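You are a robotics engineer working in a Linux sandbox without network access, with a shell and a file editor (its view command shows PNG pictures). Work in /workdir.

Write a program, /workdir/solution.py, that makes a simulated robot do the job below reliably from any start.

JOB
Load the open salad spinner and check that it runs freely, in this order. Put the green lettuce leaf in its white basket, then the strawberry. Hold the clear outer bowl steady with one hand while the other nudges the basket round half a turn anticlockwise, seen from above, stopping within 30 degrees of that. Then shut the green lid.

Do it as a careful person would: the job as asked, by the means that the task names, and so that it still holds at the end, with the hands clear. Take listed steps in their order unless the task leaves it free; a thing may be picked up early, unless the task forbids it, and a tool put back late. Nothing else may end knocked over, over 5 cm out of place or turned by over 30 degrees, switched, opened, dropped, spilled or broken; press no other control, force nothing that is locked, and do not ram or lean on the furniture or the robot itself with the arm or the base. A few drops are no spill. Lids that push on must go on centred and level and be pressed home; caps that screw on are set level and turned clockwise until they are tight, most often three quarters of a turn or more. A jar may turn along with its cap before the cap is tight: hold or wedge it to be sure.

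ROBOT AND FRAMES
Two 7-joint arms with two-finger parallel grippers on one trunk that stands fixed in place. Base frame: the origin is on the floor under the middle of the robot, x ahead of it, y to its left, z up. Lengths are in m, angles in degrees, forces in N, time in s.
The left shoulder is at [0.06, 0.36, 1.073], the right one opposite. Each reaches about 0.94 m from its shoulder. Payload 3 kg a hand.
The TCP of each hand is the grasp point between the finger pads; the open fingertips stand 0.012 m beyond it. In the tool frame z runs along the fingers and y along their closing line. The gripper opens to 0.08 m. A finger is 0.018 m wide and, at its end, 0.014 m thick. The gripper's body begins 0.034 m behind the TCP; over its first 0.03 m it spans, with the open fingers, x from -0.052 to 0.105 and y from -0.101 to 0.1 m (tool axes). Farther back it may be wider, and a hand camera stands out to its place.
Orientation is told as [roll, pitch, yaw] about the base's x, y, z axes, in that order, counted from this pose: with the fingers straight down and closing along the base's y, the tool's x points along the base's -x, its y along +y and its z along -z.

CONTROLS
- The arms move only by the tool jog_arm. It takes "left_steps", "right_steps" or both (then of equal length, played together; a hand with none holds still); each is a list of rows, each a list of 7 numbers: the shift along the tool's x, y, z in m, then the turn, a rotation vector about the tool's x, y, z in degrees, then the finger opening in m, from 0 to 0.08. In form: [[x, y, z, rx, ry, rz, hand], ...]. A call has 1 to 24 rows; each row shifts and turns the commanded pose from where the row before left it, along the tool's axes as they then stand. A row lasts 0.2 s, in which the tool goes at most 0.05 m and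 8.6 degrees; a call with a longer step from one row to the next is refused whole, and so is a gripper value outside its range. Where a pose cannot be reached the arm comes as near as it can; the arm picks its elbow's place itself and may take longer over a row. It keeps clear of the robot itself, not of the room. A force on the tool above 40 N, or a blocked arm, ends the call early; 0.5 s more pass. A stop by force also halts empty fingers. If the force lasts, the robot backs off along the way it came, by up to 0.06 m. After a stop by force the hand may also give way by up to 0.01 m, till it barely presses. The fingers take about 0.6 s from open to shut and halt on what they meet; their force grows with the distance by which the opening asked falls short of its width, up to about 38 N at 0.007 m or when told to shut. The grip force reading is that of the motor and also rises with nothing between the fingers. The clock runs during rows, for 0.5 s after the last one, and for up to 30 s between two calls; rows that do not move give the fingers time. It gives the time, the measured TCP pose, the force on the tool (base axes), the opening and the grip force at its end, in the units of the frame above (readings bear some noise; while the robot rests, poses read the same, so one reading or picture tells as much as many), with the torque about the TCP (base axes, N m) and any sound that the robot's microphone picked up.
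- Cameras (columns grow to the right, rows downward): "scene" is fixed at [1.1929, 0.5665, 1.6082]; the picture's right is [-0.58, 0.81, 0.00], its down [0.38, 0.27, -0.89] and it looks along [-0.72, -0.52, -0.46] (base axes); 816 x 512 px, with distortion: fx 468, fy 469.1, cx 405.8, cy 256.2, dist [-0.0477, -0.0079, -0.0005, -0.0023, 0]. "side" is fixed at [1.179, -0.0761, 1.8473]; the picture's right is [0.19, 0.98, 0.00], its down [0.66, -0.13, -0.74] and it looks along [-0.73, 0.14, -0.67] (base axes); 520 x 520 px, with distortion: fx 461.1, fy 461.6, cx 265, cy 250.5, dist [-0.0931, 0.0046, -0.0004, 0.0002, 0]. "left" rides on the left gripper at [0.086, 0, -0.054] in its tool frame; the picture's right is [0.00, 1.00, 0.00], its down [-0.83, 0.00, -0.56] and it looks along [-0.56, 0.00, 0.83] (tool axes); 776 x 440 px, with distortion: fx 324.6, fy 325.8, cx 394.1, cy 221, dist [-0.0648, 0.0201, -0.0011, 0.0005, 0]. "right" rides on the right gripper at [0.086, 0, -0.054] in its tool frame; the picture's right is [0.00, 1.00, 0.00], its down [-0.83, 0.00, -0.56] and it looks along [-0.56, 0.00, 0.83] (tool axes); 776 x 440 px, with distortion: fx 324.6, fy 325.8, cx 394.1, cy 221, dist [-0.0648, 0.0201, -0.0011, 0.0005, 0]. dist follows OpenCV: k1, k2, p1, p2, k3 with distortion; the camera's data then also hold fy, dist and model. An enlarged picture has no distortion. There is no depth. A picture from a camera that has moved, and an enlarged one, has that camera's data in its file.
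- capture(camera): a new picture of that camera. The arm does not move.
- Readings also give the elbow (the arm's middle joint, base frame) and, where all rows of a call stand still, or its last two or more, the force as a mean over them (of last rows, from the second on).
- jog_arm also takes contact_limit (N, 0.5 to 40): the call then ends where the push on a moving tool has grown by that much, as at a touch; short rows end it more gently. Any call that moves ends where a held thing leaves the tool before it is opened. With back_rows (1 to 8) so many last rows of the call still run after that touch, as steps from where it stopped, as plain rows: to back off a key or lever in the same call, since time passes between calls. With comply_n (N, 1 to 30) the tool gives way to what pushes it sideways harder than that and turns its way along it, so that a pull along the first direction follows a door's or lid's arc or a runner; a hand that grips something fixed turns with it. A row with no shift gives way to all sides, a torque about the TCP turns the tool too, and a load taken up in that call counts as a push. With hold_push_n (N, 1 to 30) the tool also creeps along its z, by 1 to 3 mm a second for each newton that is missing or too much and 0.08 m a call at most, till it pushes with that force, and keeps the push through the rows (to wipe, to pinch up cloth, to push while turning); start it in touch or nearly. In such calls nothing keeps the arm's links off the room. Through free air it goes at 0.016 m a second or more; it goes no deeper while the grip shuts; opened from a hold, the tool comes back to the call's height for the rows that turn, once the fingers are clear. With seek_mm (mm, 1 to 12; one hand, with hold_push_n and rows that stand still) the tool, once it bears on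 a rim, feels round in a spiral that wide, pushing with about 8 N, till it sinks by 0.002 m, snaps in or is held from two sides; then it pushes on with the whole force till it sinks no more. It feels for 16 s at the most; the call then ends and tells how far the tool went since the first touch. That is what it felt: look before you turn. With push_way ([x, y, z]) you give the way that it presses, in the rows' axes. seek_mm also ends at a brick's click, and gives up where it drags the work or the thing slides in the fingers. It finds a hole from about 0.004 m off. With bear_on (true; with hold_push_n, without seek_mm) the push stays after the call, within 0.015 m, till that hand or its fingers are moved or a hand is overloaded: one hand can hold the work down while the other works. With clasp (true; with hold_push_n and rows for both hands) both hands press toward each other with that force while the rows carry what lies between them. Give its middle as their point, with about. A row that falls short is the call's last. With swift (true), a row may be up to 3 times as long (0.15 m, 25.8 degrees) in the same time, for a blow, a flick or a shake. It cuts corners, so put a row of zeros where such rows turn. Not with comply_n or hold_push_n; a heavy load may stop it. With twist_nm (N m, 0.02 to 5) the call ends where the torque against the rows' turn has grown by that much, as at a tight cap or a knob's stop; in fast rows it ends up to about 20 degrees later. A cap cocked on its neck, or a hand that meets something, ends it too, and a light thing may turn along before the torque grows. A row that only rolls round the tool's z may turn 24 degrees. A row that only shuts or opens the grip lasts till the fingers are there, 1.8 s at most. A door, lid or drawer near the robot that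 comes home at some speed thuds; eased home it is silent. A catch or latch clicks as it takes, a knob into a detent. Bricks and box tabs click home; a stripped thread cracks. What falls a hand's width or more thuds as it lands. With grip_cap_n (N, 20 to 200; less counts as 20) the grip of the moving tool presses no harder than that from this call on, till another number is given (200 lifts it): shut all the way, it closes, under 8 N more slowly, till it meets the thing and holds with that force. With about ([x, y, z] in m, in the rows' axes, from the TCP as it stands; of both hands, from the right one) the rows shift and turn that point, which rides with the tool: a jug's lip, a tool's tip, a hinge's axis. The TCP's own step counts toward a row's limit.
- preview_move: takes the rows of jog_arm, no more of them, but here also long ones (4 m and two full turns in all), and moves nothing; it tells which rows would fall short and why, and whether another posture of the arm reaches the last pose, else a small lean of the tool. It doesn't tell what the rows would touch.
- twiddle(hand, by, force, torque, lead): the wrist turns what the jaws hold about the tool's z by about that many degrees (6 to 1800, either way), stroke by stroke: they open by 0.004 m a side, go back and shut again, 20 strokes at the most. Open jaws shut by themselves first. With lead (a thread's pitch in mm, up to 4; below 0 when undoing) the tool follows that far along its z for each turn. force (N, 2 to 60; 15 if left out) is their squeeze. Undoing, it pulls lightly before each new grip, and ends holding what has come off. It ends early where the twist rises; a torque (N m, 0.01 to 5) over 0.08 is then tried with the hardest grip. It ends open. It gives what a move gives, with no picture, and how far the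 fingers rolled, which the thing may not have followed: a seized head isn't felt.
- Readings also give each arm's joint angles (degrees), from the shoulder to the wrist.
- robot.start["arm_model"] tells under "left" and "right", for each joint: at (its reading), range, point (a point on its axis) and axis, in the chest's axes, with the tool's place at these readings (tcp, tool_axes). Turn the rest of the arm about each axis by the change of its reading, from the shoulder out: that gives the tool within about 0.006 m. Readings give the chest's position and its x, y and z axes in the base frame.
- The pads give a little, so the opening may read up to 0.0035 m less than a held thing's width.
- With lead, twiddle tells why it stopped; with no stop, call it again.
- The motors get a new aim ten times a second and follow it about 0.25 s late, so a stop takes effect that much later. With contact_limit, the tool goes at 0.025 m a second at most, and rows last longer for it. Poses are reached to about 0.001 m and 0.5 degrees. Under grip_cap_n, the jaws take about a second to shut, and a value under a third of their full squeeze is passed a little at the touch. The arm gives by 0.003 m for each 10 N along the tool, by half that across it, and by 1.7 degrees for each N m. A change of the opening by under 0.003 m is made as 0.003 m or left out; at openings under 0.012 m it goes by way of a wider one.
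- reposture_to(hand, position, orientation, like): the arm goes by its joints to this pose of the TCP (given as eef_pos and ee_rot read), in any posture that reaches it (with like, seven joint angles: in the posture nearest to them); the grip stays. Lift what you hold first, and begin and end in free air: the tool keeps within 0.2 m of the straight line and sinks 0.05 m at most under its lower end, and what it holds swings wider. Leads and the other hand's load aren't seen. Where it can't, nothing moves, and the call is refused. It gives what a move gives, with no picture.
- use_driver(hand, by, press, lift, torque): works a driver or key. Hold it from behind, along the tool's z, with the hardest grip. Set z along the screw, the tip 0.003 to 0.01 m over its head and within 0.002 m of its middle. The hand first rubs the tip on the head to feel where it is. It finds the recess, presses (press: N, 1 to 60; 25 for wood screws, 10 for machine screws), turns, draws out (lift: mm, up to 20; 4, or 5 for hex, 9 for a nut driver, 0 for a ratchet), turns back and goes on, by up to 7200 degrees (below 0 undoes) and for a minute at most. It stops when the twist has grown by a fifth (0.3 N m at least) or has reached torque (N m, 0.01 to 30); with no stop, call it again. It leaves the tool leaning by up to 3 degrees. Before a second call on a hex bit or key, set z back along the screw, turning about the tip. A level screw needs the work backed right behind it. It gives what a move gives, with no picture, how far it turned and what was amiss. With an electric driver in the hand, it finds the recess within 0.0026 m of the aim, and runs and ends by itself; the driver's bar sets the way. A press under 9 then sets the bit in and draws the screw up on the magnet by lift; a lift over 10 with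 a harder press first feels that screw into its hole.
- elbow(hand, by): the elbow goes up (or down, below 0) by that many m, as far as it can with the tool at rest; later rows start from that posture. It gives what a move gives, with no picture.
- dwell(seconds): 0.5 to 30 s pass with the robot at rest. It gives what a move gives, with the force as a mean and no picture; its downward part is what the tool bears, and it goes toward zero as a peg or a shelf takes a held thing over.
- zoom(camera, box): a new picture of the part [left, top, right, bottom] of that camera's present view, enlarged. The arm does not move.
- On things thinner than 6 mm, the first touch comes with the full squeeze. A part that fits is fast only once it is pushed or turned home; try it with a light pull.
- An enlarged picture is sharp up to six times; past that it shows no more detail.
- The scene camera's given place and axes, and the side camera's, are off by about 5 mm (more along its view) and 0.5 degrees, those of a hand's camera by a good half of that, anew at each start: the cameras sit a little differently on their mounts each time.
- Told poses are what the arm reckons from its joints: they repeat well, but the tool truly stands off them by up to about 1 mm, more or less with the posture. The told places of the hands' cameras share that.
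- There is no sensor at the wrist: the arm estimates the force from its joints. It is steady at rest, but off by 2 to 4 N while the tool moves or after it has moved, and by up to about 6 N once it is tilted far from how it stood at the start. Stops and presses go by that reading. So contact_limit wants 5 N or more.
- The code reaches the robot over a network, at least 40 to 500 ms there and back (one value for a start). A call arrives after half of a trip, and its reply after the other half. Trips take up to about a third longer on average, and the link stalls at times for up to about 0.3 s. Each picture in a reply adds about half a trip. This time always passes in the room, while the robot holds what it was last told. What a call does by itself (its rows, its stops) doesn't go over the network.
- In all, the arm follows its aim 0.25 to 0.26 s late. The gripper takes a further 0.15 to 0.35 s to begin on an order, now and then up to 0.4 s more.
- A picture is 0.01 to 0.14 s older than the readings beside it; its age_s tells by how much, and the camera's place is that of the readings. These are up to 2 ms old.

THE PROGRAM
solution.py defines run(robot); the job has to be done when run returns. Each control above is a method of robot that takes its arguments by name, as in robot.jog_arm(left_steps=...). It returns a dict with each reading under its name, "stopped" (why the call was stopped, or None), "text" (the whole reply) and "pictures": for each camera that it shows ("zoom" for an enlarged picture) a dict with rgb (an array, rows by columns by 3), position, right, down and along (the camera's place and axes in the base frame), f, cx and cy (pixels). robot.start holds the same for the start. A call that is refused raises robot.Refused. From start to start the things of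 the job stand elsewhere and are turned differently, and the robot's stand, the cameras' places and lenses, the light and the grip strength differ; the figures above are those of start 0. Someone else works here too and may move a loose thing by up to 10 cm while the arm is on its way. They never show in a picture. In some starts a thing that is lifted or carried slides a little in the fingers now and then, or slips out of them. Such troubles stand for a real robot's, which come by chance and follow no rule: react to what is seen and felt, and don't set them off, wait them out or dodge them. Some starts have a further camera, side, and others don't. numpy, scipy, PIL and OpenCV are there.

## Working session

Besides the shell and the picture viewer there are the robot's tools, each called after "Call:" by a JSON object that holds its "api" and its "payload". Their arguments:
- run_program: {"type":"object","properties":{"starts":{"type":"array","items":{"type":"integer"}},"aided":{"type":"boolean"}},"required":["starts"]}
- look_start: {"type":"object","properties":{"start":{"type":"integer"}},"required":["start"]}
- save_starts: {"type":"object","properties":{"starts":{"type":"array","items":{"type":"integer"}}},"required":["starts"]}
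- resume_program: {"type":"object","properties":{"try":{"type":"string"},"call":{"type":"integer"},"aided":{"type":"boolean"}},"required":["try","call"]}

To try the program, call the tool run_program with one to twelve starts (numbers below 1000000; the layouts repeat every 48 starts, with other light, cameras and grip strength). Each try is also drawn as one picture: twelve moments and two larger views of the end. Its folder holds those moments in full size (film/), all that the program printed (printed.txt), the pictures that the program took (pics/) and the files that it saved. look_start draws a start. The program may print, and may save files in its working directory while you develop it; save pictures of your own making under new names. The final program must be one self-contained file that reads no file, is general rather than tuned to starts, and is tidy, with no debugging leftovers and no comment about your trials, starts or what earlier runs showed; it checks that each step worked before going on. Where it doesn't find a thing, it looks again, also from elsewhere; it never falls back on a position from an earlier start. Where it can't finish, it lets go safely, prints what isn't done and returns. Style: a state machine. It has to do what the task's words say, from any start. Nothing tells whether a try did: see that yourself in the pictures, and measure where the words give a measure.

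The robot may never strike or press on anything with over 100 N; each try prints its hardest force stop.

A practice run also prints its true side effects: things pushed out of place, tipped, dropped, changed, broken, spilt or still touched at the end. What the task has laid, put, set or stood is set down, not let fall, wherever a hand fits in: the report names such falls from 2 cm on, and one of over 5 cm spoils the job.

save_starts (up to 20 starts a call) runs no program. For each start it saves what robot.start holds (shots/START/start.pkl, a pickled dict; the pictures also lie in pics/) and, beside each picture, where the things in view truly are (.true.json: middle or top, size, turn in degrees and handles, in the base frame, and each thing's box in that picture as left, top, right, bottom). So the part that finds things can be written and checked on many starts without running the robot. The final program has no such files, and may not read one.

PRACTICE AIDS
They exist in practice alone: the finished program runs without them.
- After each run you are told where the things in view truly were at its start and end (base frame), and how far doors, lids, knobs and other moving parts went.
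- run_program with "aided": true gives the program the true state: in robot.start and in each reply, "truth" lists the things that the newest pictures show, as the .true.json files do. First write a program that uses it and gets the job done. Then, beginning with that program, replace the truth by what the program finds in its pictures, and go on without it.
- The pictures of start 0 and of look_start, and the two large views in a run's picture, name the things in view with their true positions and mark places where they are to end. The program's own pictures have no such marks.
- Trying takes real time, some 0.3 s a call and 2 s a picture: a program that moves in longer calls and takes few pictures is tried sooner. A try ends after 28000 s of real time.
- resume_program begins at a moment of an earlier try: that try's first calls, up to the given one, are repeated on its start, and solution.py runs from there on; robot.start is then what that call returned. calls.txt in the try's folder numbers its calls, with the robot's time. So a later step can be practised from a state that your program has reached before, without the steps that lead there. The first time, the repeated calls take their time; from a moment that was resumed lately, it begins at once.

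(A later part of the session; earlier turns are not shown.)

View /workdir/runs/009_start23/film.png

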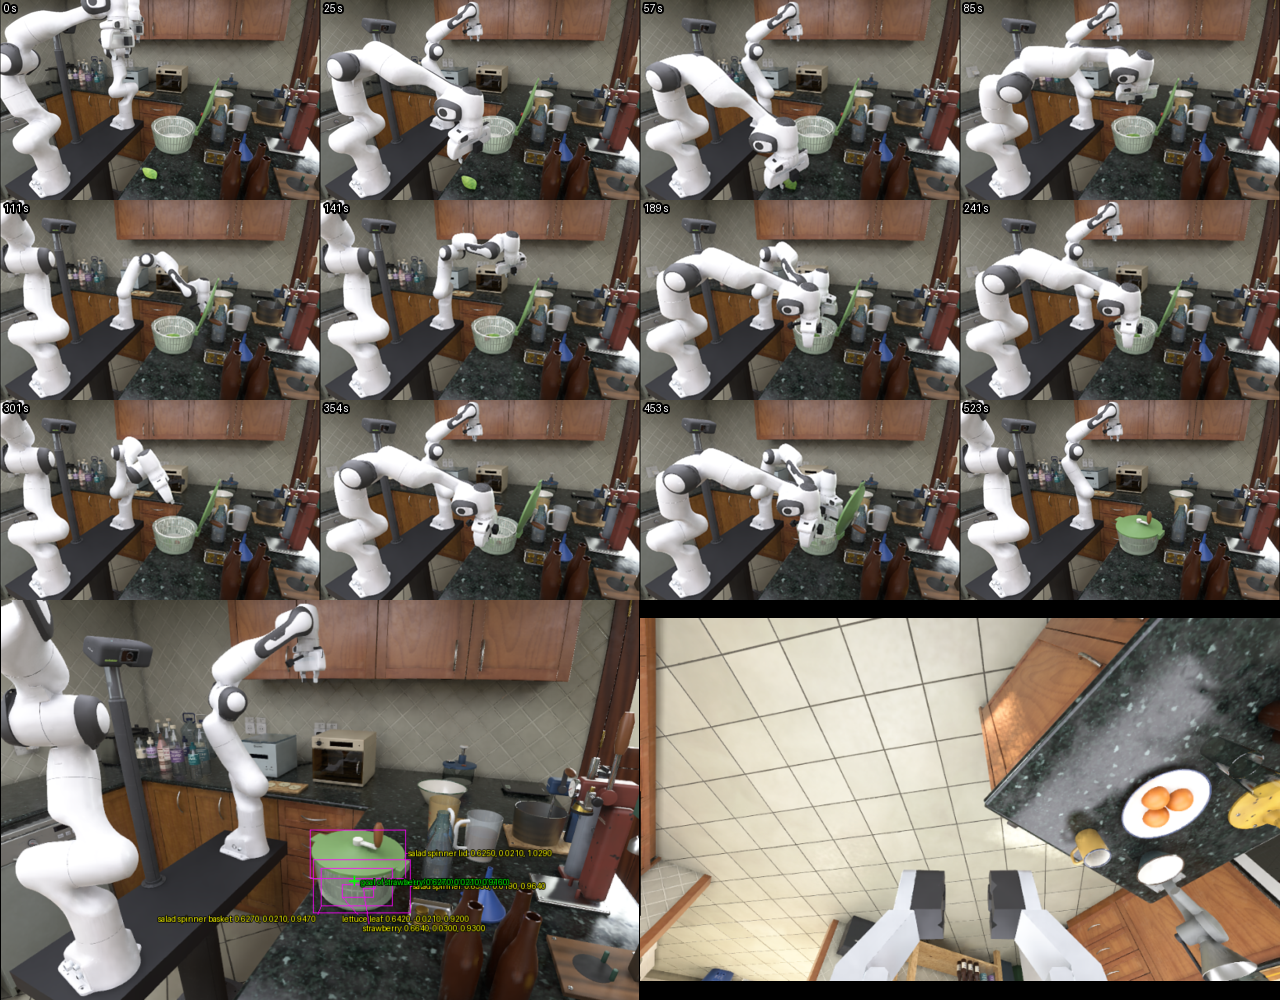

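```bash
cd /workdir && grep -v "posture off" runs/009_start23/printed.txt | sed -E "s/, '(cap|bottle|tumbler|tin|carafe|funnel|crank)'.*//; s/'leaf.*'sp'/'sp'/" | cut -c1-200 | sed -n 250,420p | grep -v repost; sed -n 100,112p runs/009_start23/calls.txt | cut -c1-600
```

```text
       326.9 left jog_ar at [0.2375 0.6138 1.4667] off [-0.5 -0.2 -0.5] F [-0.6 -1.6  1.2] gap 0.0000/0.0000 30.8 N 
        truth {'sp': ([0.624, 0.018, 0.968], -101.0, 2), 'basket': 131.0, 'lid': 105.0
    ring [0.6197 0.0148 0.    ] [0.6044 0.0179 0.    ]
nudge: the spinner is not where it was
STATE recover 331.5
       333.5 right jog_ar at [ 0.6012 -0.1051  1.0239] off [-0.2  0.3  0.3] F [-0.4 -0.1  1. ] gap 0.0164/0.0164 0.1 N 
       335.3 right jog_ar at [ 0.6011 -0.1251  1.0901] off [-0.1 -0.1 -0.7] F [-0.4  1.6  0.9] gap 0.0164/0.0164 0.1 N 
        truth {'sp': ([0.623, 0.021, 0.964], -100.0, 0), 'basket': 130.3, 'lid': 104.1
        truth {'sp': ([0.623, 0.021, 0.964], -100.0, 0), 'basket': 130.3, 'lid': 104.1
        truth {'sp': ([0.623, 0.021, 0.964], -100.0, 0), 'basket': 130.3, 'lid': 104.1
        truth {'sp': ([0.623, 0.021, 0.964], -100.0, 0), 'basket': 130.3, 'lid': 104.1
STATE survey 335.3
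    spinner Spinner(centre=array([ 0.617 ,  0.0208, -0.    ]), facing=np.float64(-0.15917719391204566), lid=np.float64(1.8325957145940461)) 2.0752566
     lettuce leaf False
     strawberry False
STATE choose 335.3
STATE hold 335.3
    plan nudging right cost 0.24 fault 0.0000 [-2.068  3.172  0.003 -0.014] [-10.   6.  44. 111.  -3.  65. -14.]
    plan holding left cost 0.21 fault 0.0000 [ 1.239 -0.326 -0.003  0.281] [ 5. 16. 10. 96. 14. 70. -9.]
    plan nudging left cost 0.19 fault 0.0000 [ 1.888  2.76   0.004 -0.011] [  9.   8.  15. 106.  -2.  65. -84.]
    plan holding right cost 0.13 fault 0.0000 [-1.63   0.576  0.007  0.279] [-16.   6.  37. 112.  13.  58.  17.]
       349.0 right jog_ar at [ 0.6011 -0.1247  1.0906] off [-0.1  0.3 -0.2] F [0.8 1.  0.8] gap 0.0164/0.0160 0.1 N 
        truth {'sp': ([0.623, 0.021, 0.964], -100.0, 0), 'basket': 130.3, 'lid': 104.1
    ring [0.615  0.0207 0.    ] [ 0.617   0.0208 -0.    ]
    plan holding right cost 0.06 fault 0.0000 [-1.63   0.576  0.007  0.279] [-17.   6.  38. 112.  13.  58.  17.]
       353.6 right jog_ar at [ 0.6078 -0.1026  1.0234] off [ 0.  -0.2 -0.2] F [ 0.5 -0.8  2.9] gap 0.0164/0.0160 0.0 N 
       355.4 right jog_ar at [ 0.6073 -0.1019  1.0241] off [-0.5  0.5  0.5] F [-0.9  2.3  2.7] gap 0.0028/0.0000 40.1 N 
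        truth {'sp': ([0.637, 0.019, 0.97], -108.0, 4), 'basket': 135.3, 'lid': 105.0
STATE nudge 355.4
       357.0 left jog_ar at [0.238  0.614  1.4666] off [ 0.   0.  -0.6] F [-1.1 -0.3  1. ] gap 0.0000/0.0000 30.5 N 
        truth {'sp': ([0.637, 0.019, 0.97], -108.0, 4), 'basket': 135.3, 'lid': 105.0
    ring [0.6194 0.0058 0.    ] [0.615  0.0207 0.    ]
nudge: the spinner is not where it was
STATE recover 361.4
       363.2 right jog_ar at [ 0.6083 -0.1026  1.0239] off [ 0.5 -0.2  0.3] F [-0.9  0.8  1. ] gap 0.0148/0.0148 0.3 N 
       365.0 right jog_ar at [ 0.6072 -0.1221  1.0907] off [ 0.  -0.4 -0.2] F [-0.3  0.8 -0.2] gap 0.0148/0.0148 0.1 N 
        truth {'sp': ([0.635, 0.021, 0.964], -106.0, 0), 'basket': 133.6, 'lid': 103.4
        truth {'sp': ([0.635, 0.021, 0.964], -106.0, 0), 'basket': 133.6, 'lid': 103.4
        truth {'sp': ([0.635, 0.021, 0.964], -106.0, 0), 'basket': 133.6, 'lid': 103.4
        truth {'sp': ([0.635, 0.021, 0.964], -106.0, 0), 'basket': 133.6, 'lid': 103.4
STATE survey 365.0
    spinner Spinner(centre=array([ 0.6271,  0.0219, -0.    ]), facing=np.float64(-0.2537653325121916), lid=np.float64(1.8325957145940461)) 2.115581
     lettuce leaf False
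     strawberry False
STATE choose 365.0
STATE hold 365.0
    plan nudging right cost 0.24 fault 0.0000 [-2.112 -3.124  0.005  0.001] [ -8.   7.  42. 110.  -5.  65.  -9.]
    plan holding left cost 0.21 fault 0.0000 [ 1.278 -0.415 -0.007  0.282] [ 4. 16. 12. 96. 14. 69. -7.]
    plan nudging left cost 0.20 fault 0.0000 [ 1.851  3.019  0.009 -0.007] [  5.  11.  19. 103.  -3.  66. -71.]
    plan holding right cost 0.11 fault 0.0000 [-1.668  1.    -0.007  0.286] [-16.   6.  37. 112.  13.  56.  19.]
       377.7 right jog_ar at [ 0.6071 -0.1219  1.0906] off [-0.1 -0.2 -0.3] F [-1.  -0.2  1.3] gap 0.0148/0.0160 0.0 N 
        truth {'sp': ([0.635, 0.021, 0.964], -106.0, 0), 'basket': 133.6, 'lid': 103.4
    ring [0.6271 0.0222 0.    ] [ 0.6271  0.0219 -0.    ]
    plan holding right cost 0.06 fault 0.0000 [-1.668  1.    -0.007  0.286] [-16.   6.  37. 112.  13.  56.  19.]
       382.3 right jog_ar at [ 0.615  -0.1003  1.0238] off [-0.2  0.2  0.2] F [ 0.  -1.1  2.3] gap 0.0148/0.0160 0.0 N 
       384.1 right jog_ar at [ 0.6144 -0.099   1.0245] off [-0.8  1.5  0.9] F [-0.8  2.8  3. ] gap 0.0032/0.0000 40.0 N 
        truth {'sp': ([0.642, 0.02, 0.967], -110.0, 2), 'basket': 136.8, 'lid': 104.7
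STATE nudge 384.1
       386.4 left jog_ar at [0.2383 0.6143 1.4671] off [ 0.3  0.3 -0.1] F [-1.5 -1.4 -0.1] gap 0.0000/0.0000 31.1 N 
        truth {'sp': ([0.642, 0.019, 0.968], -110.0, 2), 'basket': 136.8, 'lid': 104.7
    ring [0.6293 0.0132 0.    ] [0.6271 0.0222 0.    ]
    plan nudging left cost 0.23 fault 0.0000 [ 1.851  3.019  0.009 -0.007] [  5.  12.  20. 102.  -4.  66. -70.]
       391.1 left jog_ar at [0.6272 0.1156 1.0404] off [-0.1  0.1  0.4] F [-1.2 -1.3  0.5] gap 0.0000/0.0000 30.8 N 
       393.2 left jog_ar at [0.6282 0.1161 1.0295] off [0.9 0.6 9.5] F [-1.  -1.6 -0.1] gap 0.0000/0.0000 30.9 N stopped in row 8 (left hand): the force on the tool changed by as much as was asked; th
       394.0 left jog_ar at [0.6266 0.1151 1.0417] off [-1.6 -1.   0.2] F [-1.4 -1.6 -0.4] gap 0.0000/0.0000 31.0 N 
       396.6 left jog_ar at [0.624  0.1152 1.0286] off [-0.7 -0.2  0.1] F [-1.4 -1.2  0.1] gap 0.0000/0.0000 31.0 N 
       399.4 left jog_ar at [0.5774 0.1016 1.0284] off [-1.4 -0.6 -0.1] F [-1.4 -1.7 -1.1] gap 0.0000/0.0000 30.5 N 
       400.4 left jog_ar at [0.5776 0.1014 1.0407] off [-1.2 -0.8  0.2] F [-1.6 -1.  -0.1] gap 0.0000/0.0000 31.2 N 
        truth {'sp': ([0.641, 0.02, 0.965], -109.0, 1), 'basket': 136.1, 'lid': 104.8
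       402.9 left jog_ar at [0.6234 0.1148 1.0282] off [-1.3 -0.6 -0.3] F [-2.1  1.2  0.2] gap 0.0000/0.0000 31.5 N 
       405.7 left jog_ar at [0.5767 0.1015 1.0282] off [-2.1 -0.7 -0.3] F [ 0.9 -1.8 -0.2] gap 0.0000/0.0000 31.2 N 
       406.7 left jog_ar at [0.577  0.1019 1.0405] off [-1.8 -0.3 -0. ] F [-0.7 -0.3  1.2] gap 0.0000/0.0000 31.1 N 
        truth {'sp': ([0.641, 0.02, 0.965], -109.0, 1), 'basket': 156.1, 'lid': 104.9
       409.3 left jog_ar at [0.6263 0.1155 1.0842] off [-1.  -0.  -0.8] F [-0.2 -1.3  0.2] gap 0.0000/0.0000 30.8 N 
       411.1 right jog_ar at [ 0.6139 -0.0984  1.0248] off [-1.3  2.1  1.2] F [-0.5  0.6  1.1] gap 0.0160/0.0160 0.1 N 
       412.9 right jog_ar at [ 0.6116 -0.118   1.0921] off [-1.2  2.1  1.4] F [ 0.6  1.5 -0.6] gap 0.0160/0.0160 0.0 N 
STATE inspect 412.9
    plan looking left cost 0.56 fault 0.0000 [ 0.546  0.074 -2.711  0.342] [  13.    9.   28.   99.  -35.   63. -101.]
        truth {'sp': ([0.641, 0.02, 0.964], -109.0, 0), 'basket': 156.1, 'lid': 104.8
    contents [0.6344 0.0239 0.    ] [np.float64(1.0789075874865182), np.float64(0.6894743900889535)] 140.0
STATE choose 418.2
STATE hold 418.2
    plan nudging right cost 0.51 fault 0.0000 [-1.95  -3.029  0.004 -0.014] [-10.  10.  42. 107.  -7.  66. -25.]
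    plan holding left cost 0.25 fault 0.0000 [ 1.412  0.516 -0.001  0.279] [   5.   13.   10.  100.   15.   66. -181.]
    plan nudging left cost 0.29 fault 0.0000 [1.666 2.825 0.009 0.002] [  7.  16.  17.  97.  -4.  68. -93.]
    plan holding right cost 0.40 fault 0.0000 [-1.602  0.443  0.006  0.279] [-17.  11.  38. 107.  10.  59.  18.]
       430.9 right jog_ar at [ 0.2379 -0.6134  1.4672] off [ 0.1  0.4 -0. ] F [-1.  -0.6  1.8] gap 0.0160/0.0160 0.0 N 
        truth {'sp': ([0.641, 0.02, 0.964], -109.0, 0), 'basket': 156.1, 'lid': 104.8
    ring [0.6332 0.0214 0.    ] [0.6344 0.0239 0.    ]
    plan holding right cost 0.07 fault 0.0000 [-1.602  0.443  0.006  0.279] [-18.  10.  40. 107.  10.  59.  18.]
       440.0 right jog_ar at [ 0.6294 -0.1021  1.0235] off [ 0.  -0.2 -0.1] F [ 0.  -0.6  1.3] gap 0.0160/0.0160 0.0 N 
       441.8 right jog_ar at [ 0.6298 -0.1004  1.0246] off [0.4 1.5 1. ] F [1.7 3.1 2.1] gap 0.0032/0.0000 39.8 N 
        truth {'sp': ([0.636, 0.019, 0.965], -107.0, 0), 'basket': 155.1, 'lid': 105.0
STATE nudge 441.8
       444.1 left jog_ar at [0.2379 0.6145 1.4666] off [-0.1  0.5 -0.6] F [-1.2 -2.4 -0.7] gap 0.0000/0.0000 31.4 N 
        truth {'sp': ([0.635, 0.019, 0.964], -106.0, 0), 'basket': 155.1, 'lid': 105.0
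    ring [0.6279 0.0214 0.    ] [0.6332 0.0214 0.    ]
    plan nudging left cost 0.20 fault 0.0000 [1.666 2.825 0.009 0.002] [  6.  15.  18.  98.  -4.  68. -93.]
       450.8 left jog_ar at [0.6453 0.1208 1.0401] off [ 0.6 -0.3  0.2] F [-0.8 -0.7  0. ] gap 0.0000/0.0000 31.1 N 
       453.3 left jog_ar at [0.6451 0.1209 1.0261] off [ 0.4 -0.2  6.2] F [-0.9 -1.1  2.5] gap 0.0000/0.0000 31.2 N stopped in row 10 (left hand): the force on the tool changed by as much as was asked
       454.1 left jog_ar at [0.6445 0.1211 1.0384] off [-0.6  0.2  0.3] F [-0.2 -0.5 -1.8] gap 0.0000/0.0000 31.0 N 
       456.9 left jog_ar at [0.6359 0.1223 1.0264] off [-0.1  0.1  1.3] F [-2.6 -1.   4. ] gap 0.0000/0.0000 30.8 N 
       459.7 left jog_ar at [0.6006 0.1185 1.0262] off [-0.4 -0.4  1.1] F [-0.7  2.9  2.8] gap 0.0000/0.0000 31.1 N 
       460.6 left jog_ar at [0.6011 0.1186 1.0369] off [ 0.1 -0.3 -0.2] F [ 0.  1. -1.] gap 0.0000/0.0000 31.1 N 
        truth {'sp': ([0.635, 0.018, 0.964], -106.0, 0), 'basket': 175.3, 'lid': 105.0
       463.2 left jog_ar at [0.6365 0.122  1.0262] off [ 0.5 -0.2  1.1] F [-2.8  0.1  3. ] gap 0.0000/0.0000 30.7 N 
       466.0 left jog_ar at [0.6008 0.1182 1.026 ] off [-0.2 -0.7  0.9] F [-0.5 -0.1  3.4] gap 0.0000/0.0000 31.0 N 
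       467.0 left jog_ar at [0.6008 0.1179 1.037 ] off [-0.2 -1.  -0.1] F [-1.2 -3.4 -1.3] gap 0.0000/0.0000 31.1 N 
        truth {'sp': ([0.635, 0.018, 0.964], -106.0, 0), 'basket': 195.8, 'lid': 105.0
       469.7 left jog_ar at [0.6445 0.1201 1.0849] off [-0.2 -1.   0. ] F [-1.  -0.4 -0.3] gap 0.0000/0.0000 30.6 N 
       471.5 right jog_ar at [ 0.6296 -0.1008  1.0247] off [0.2 1.1 1.1] F [-1.1  0.3  0.7] gap 0.0160/0.0160 0.0 N 
       473.3 right jog_ar at [ 0.6295 -0.1191  1.0922] off [0.3 2.  1.3] F [-1.1  0.4  0.2] gap 0.0160/0.0160 0.0 N 
STATE inspect 473.3
    plan looking left cost 0.55 fault 0.0000 [ 0.391  0.079 -2.779  0.379] [  14.    7.   26.   97.  -32.   64. -109.]
        truth {'sp': ([0.635, 0.018, 0.964], -106.0, 0), 'basket': 195.8, 'lid': 105.0
    contents [0.6289 0.0212 0.    ] [np.float64(1.070506473208799), np.float64(0.68008432975033)] 182.0
STATE choose 478.1
STATE shut 478.1
    plan shutting left cost 1.55 fault 0.0004 [ 0.     0.091  3.022 -0.079  1.459  0.001] [  14.   22.   15.   79.  -57.   18. -125.]
    plan shutting right cost 1.60 fault 0.0003 [0.    0.81  3.02  0.054 1.498 0.003] [  14.   24.   25.   73.  -77.   53. -100.]
       485.1 left jog_ar at [0.6113 0.0156 1.2041] off [ 0.2 -0.1  0.5] F [-0.4 -0.7 -0.6] gap 0.0696/0.0700 0.0 N 
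        truth {'sp': ([0.635, 0.018, 0.964], -106.0, 0), 'basket': 195.8, 'lid': 105.0
    lid fit Spinner(centre=array([ 0.6282,  0.0188, -0.    ]), facing=np.float64(-0.2840810288166735), lid=np.float64(1.8325957145940461)) 0.5959803 Spinner(centre=array([0.6289, 0.0212, 0.    ]), fac
    plan shutting left cost 1.41 fault 0.0005 [ 0.     0.091  3.022 -0.079  1.459  0.001] [  13.   22.   17.   79.  -58.   19. -125.]
       490.4 left jog_ar at [ 0.829  -0.0303  1.2917] off [0.6 0.3 0.1] F [ 0.3 -1.9  0.5] gap 0.0696/0.0700 0.1 N 
       492.1 left jog_ar at [ 0.8286 -0.0308  1.2919] off [ 0.2 -0.2  0.3] F [ 0.5 -2.6  0.9] gap 0.0536/0.0540 0.4 N 
       494.1 left jog_ar at [ 0.8287 -0.0309  1.292 ] off [ 0.3 -0.3  0.4] F [ 0.4 -2.2  0.9] gap 0.0498/0.0480 19.7 N 
        truth {'sp': ([0.639, 0.017, 0.964], -104.0, 0), 'basket': 194.3, 'lid': 104.4
       497.9 left jog_ar at [0.6698 0.0106 1.2841] off [ 1.3 -0.3 -0.3] F [ 2.3 -3.9 -3.2] gap 0.0500/0.0480 20.9 N 
        truth {'sp': ([0.638, 0.018, 0.964], -104.0, 0), 'basket': 194.2, 'lid': 69.7
       501.6 left jog_ar at [0.5421 0.0432 1.1836] off [ 0.6 -0.7 -0.1] F [ 3.2 -1.7 -1.9] gap 0.0500/0.0480 20.1 N 
        truth {'sp': ([0.635, 0.019, 0.964], -105.0, 0), 'basket': 194.0, 'lid': 34.6
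       506.1 left jog_ar at [0.4944 0.0557 1.0302] off [ 1.1 -0.7  4.2] F [ 2.8 -1.   9.7] gap 0.0498/0.0480 19.9 N  heard: thud
        truth {'sp': ([0.635, 0.019, 0.964], -105.0, 0), 'basket': 194.0, 'lid': -0.0
       508.5 left jog_ar at [0.4944 0.0557 1.0302] off [ 1.1 -0.7  4.2] F [ 1.1 -1.  -0.4] gap 0.0700/0.0700 0.1 N 
       509.7 left jog_ar at [0.445  0.0687 1.0315] off [-0.2 -0.1 -0.1] F [ 1.1 -0.9 -1.4] gap 0.0700/0.0700 0.1 N 
STATE check_lid 509.7
    plan looking left cost 0.79 fault 0.0000 [ 1.069  0.208 -2.522  0.375] [  18.   10.   20.   76.  -24.   83. -105.]
        truth {'sp': ([0.635, 0.019, 0.964], -105.0, 0), 'basket': 194.0, 'lid': -0.0
        truth {'sp': ([0.635, 0.019, 0.964], -105.0, 0), 'basket': 194.0, 'lid': -0.0
        truth {'sp': ([0.635, 0.019, 0.964], -105.0, 0), 'basket': 194.0, 'lid': -0.0
    lid angle 0.0
100 195.7 s jog_arm
101 198.5 s jog_arm
102 199.5 s jog_arm
103 199.6 s capture
104 202.5 s jog_arm
105 205.2 s jog_arm
106 206.2 s jog_arm
107 206.3 s capture
108 209.2 s jog_arm
109 211.0 s jog_arm
110 212.8 s jog_arm
111 215.4 s reposture_to
112 217.6 s reposture_to
```

```bash
cd /workdir && grep -n capture runs/009_start23/calls.txt | tr '\n' ';' | cut -c1-1800; echo; ls runs/009_start23/pics | grep png | tr '\n' ' '
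```

```text
6:6 15.1 s capture;10:10 24.7 s capture;11:11 24.9 s capture;12:12 25.1 s capture;13:13 25.2 s capture;16:16 31.7 s capture;22:22 45.1 s capture;24:24 51.2 s capture;36:36 70.5 s capture;38:38 77.3 s capture;42:42 84.8 s capture;48:48 98.8 s capture;50:50 104.1 s capture;60:60 120.9 s capture;62:62 126.5 s capture;66:66 133.5 s capture;73:73 150.2 s capture;76:76 155.7 s capture;80:80 161.7 s capture;87:87 172.5 s capture;91:91 179.4 s capture;95:95 186.1 s capture;99:99 192.9 s capture;103:103 199.6 s capture;107:107 206.3 s capture;114:114 219.4 s capture;120:120 234.9 s capture;123:123 241.2 s capture;127:127 246.5 s capture;134:134 257.6 s capture;138:138 263.9 s capture;142:142 270.3 s capture;146:146 276.6 s capture;150:150 283.0 s capture;154:154 289.3 s capture;161:161 301.2 s capture;168:168 319.1 s capture;171:171 324.7 s capture;175:175 331.6 s capture;178:178 335.4 s capture;179:179 335.5 s capture;180:180 335.7 s capture;181:181 335.8 s capture;186:186 350.0 s capture;189:189 355.5 s capture;193:193 361.5 s capture;196:196 365.1 s capture;197:197 365.2 s capture;198:198 365.4 s capture;199:199 365.6 s capture;204:204 378.6 s capture;207:207 384.2 s capture;211:211 389.8 s capture;218:218 400.5 s capture;222:222 406.8 s capture;229:229 418.2 s capture;236:236 435.6 s capture;239:239 441.9 s capture;243:243 448.7 s capture;250:250 460.7 s capture;254:254 467.1 s capture;261:261 478.2 s capture;264:264 487.0 s capture;268:268 494.2 s capture;270:270 498.0 s capture;272:272 501.7 s capture;274:274 506.2 s capture;280:280 515.8 s capture;281:281 516.0 s capture;282:282 516.1 s capture;

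000_left.png 000_right.png 000_scene.png 000_side.png 008_right.png 013_scene.png 014_side.png 015_left.png 016_right.png 020_left.png 028_right.png 031_right.png 046_right.png 049_right.png 054_right.png 062_left.png 065_left.png 077_left.png 080_left.png 085_left.png 094_right.png 097_right.png 102_left.png 110_left.png 115_left.png 119_left.png 124_left.png 129_left.png 133_left.png 141_left.png 148_right.png 152_right.png 156_left.png 164_left.png 168_left.png 173_left.png 177_left.png 181_left.png 186_left.png 194_left.png 202_right.png 205_right.png 209_left.png 213_scene.png 214_side.png 215_left.png 216_right.png 221_right.png 225_right.png 229_left.png 232_scene.png 233_side.png 234_left.png 235_right.png 240_right.png 243_right.png 248_left.png 255_left.png 259_left.png 267_left.png 275_right.png 278_right.png 282_left.png 290_left.png 294_left.png 302_left.png 305_left.png 309_left.png 311_left.png 313_left.png 316_left.png 322_left.png 323_scene.png 324_side.png 
```

```bash
cd /workdir && python - <<'E'
import cv2,numpy as np
fs=['278_right','290_left','085_left','267_left','080_left','305_left']
ims=[cv2.imread(f'runs/009_start23/pics/{f}.png') for f in fs]
cv2.imwrite('tmp/m.png',np.vstack([np.hstack(ims[i:i+2]) for i in (0,2,4)]))
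E
```

```text
(no output)
```

View /workdir/tmp/m.png

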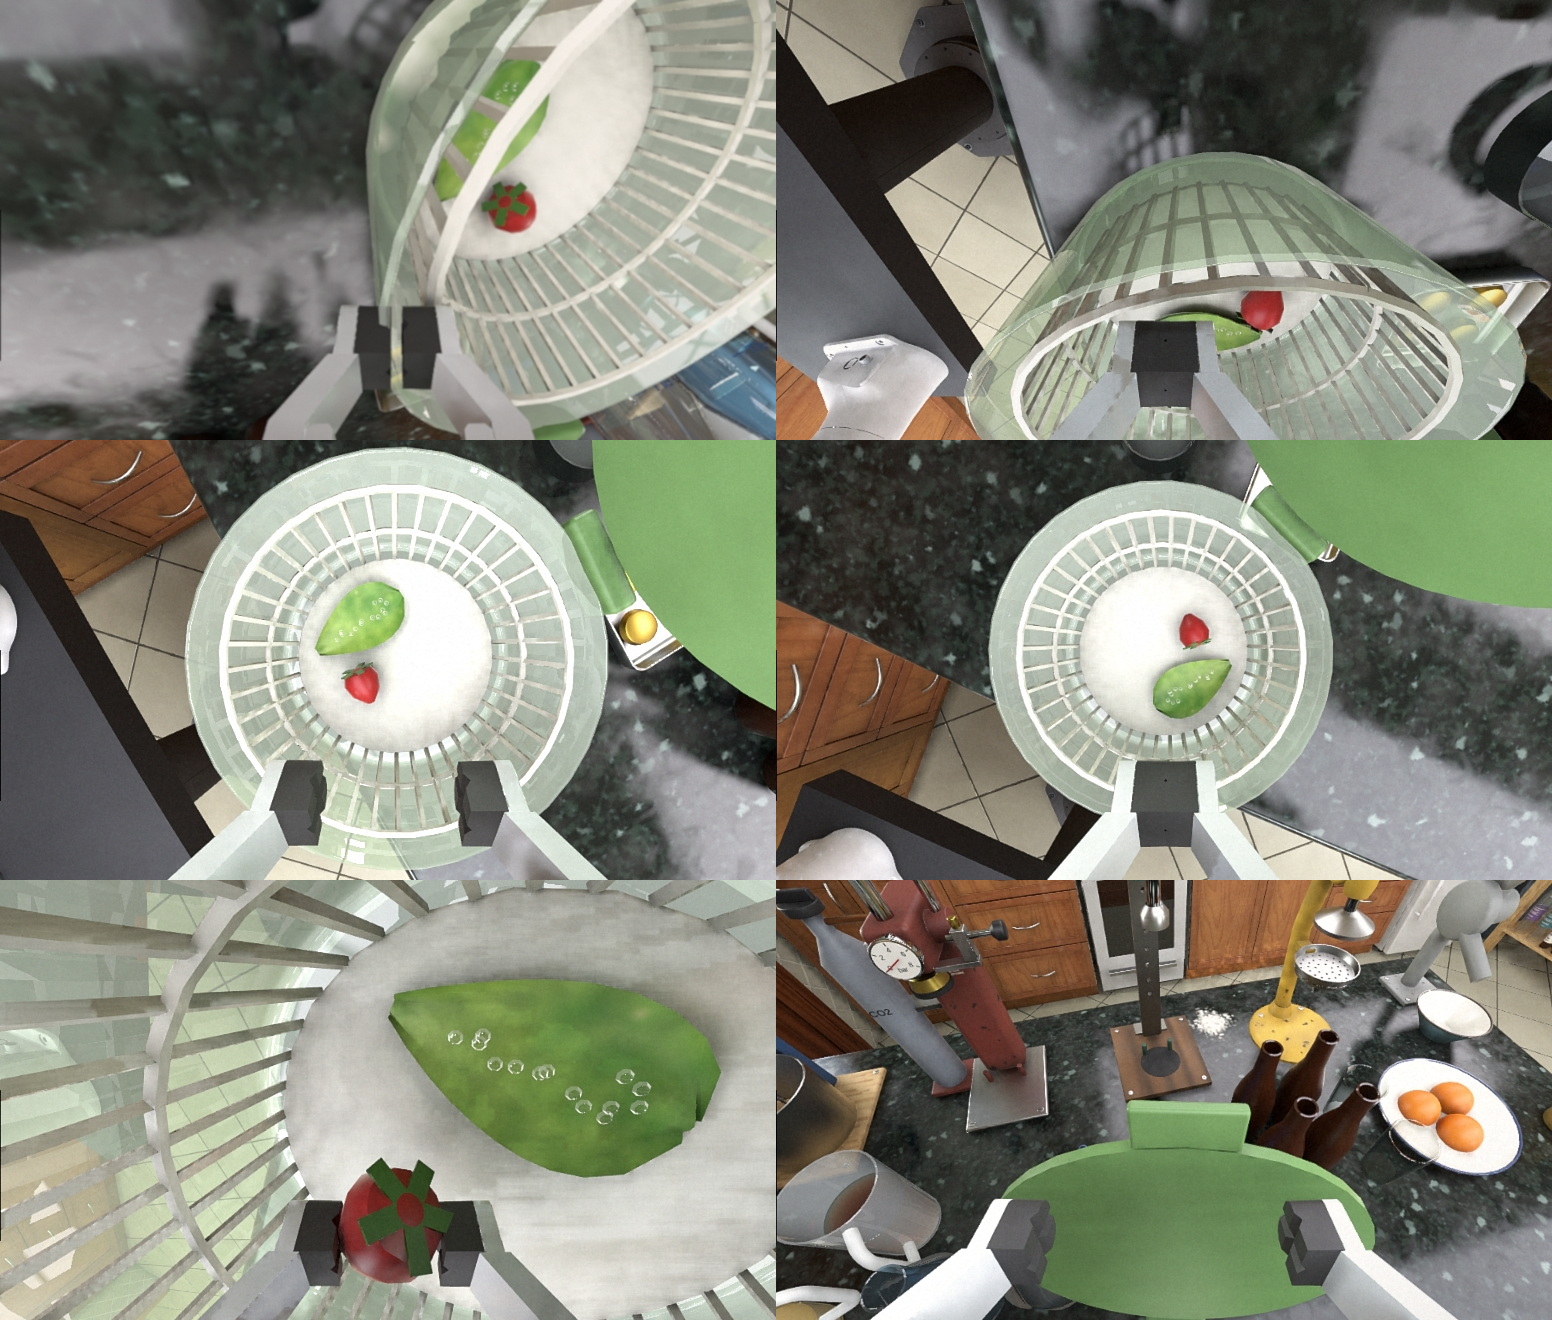

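```bash
cd /workdir && cat runs/009_start23/pics/085_left.json | head -c 900; echo; ls runs; cat data.py; sed -n 1,40p t10.py; grep -l "broken" runs/*/* 2>/dev/null | head
```

```text
{"position": [0.6038, 0.0409, 1.2133], "right": [0.8832, -0.4689, 0.0116], "down": [-0.4683, -0.8804, 0.075], "along": [-0.025, -0.0716, -0.9971], "f": 324.6, "cx": 394.1, "cy": 221.0, "fy": 325.8, "dist": [-0.0648, 0.0201, -0.0011, 0.0005, 0], "model": "radial", "age_s": 0.023}
003_start1
004_start0
005_start1
006_start1
007_start0
007_start14
008_start23
009_start23
import pickle,json,glob,numpy as np
def load(s):
    d=pickle.load(open(f'/workdir/shots/{s}/start.pkl','rb')); th={}
    for f in glob.glob(f'/workdir/shots/{s}/pics/*.true.json'):
        for t in json.load(open(f))['things']:
            th[t['name']+('T' if 'top' in t else '')]=t
    pv=np.array(th['salad spinner lid']['pivot']); c=np.array(th['salad spinner basket']['pivot'])
    T=dict(c=c[:2],hinge=np.arctan2(*(pv-c)[1::-1]),leaf=np.array(th['lettuce leaf']['centre']),leaf_yaw=th['lettuce leaf']['yaw'],
           berry=np.array(th['strawberry']['centre']),berry_yaw=th['strawberry']['yaw'])
    return d,T
import sys,time
exec(open('src/a_base.py').read()+open('src/b_vision.py').read())
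from data import load
from devlib import ori
for s in range(24):
    d,T=load(s); t0=time.time(); views={}
    for c,p in d['pictures'].items():
        if c in HANDS:
            R=ori(d[c+'_ee_rot']); e=mount_error(p,np.array(d[c+'_eef_pos']),R); views[c]=View(p,R@e)
        else: views[c]=View(p,fixed=True)
    t1=time.time(); out=[]
    for names in (['scene','left','right'],['scene']):
        V=[views[n] for n in names]
        sp,val=find_spinner(V); out.append('sp %s %.1f sc %.2f'%(((sp.centre[:2]-T['c'])*1000).round(),np.degrees(wrap(sp.facing-T['hinge'])),val))
        if len(names)==1: continue
        t2=time.time()
        for f,k in((LEAF,'leaf'),(BERRY,'berry')):
            b=find_food(V,f,sp)
            false=[(n,round(x.weight,2)) for n in views for x in sightings(views[n],f,sp) if norm(x.position-T[k])>.04]
            out.append('%s NONE'%k if b is None else '%s %s %s w %.1f %s'%(k,((b.position-T[k])[:2]*1000).round(),round(np.degrees(wrap(2*(b.axis-rad(T['leaf_yaw']+90))))/2) if f is LEAF else '',b.weight,[(n,float(w)) for n,w in false] or ''))
    print(s,' | '.join(out),'t %.1f %.1f'%(t1-t0,t2-t1),flush=True)
```

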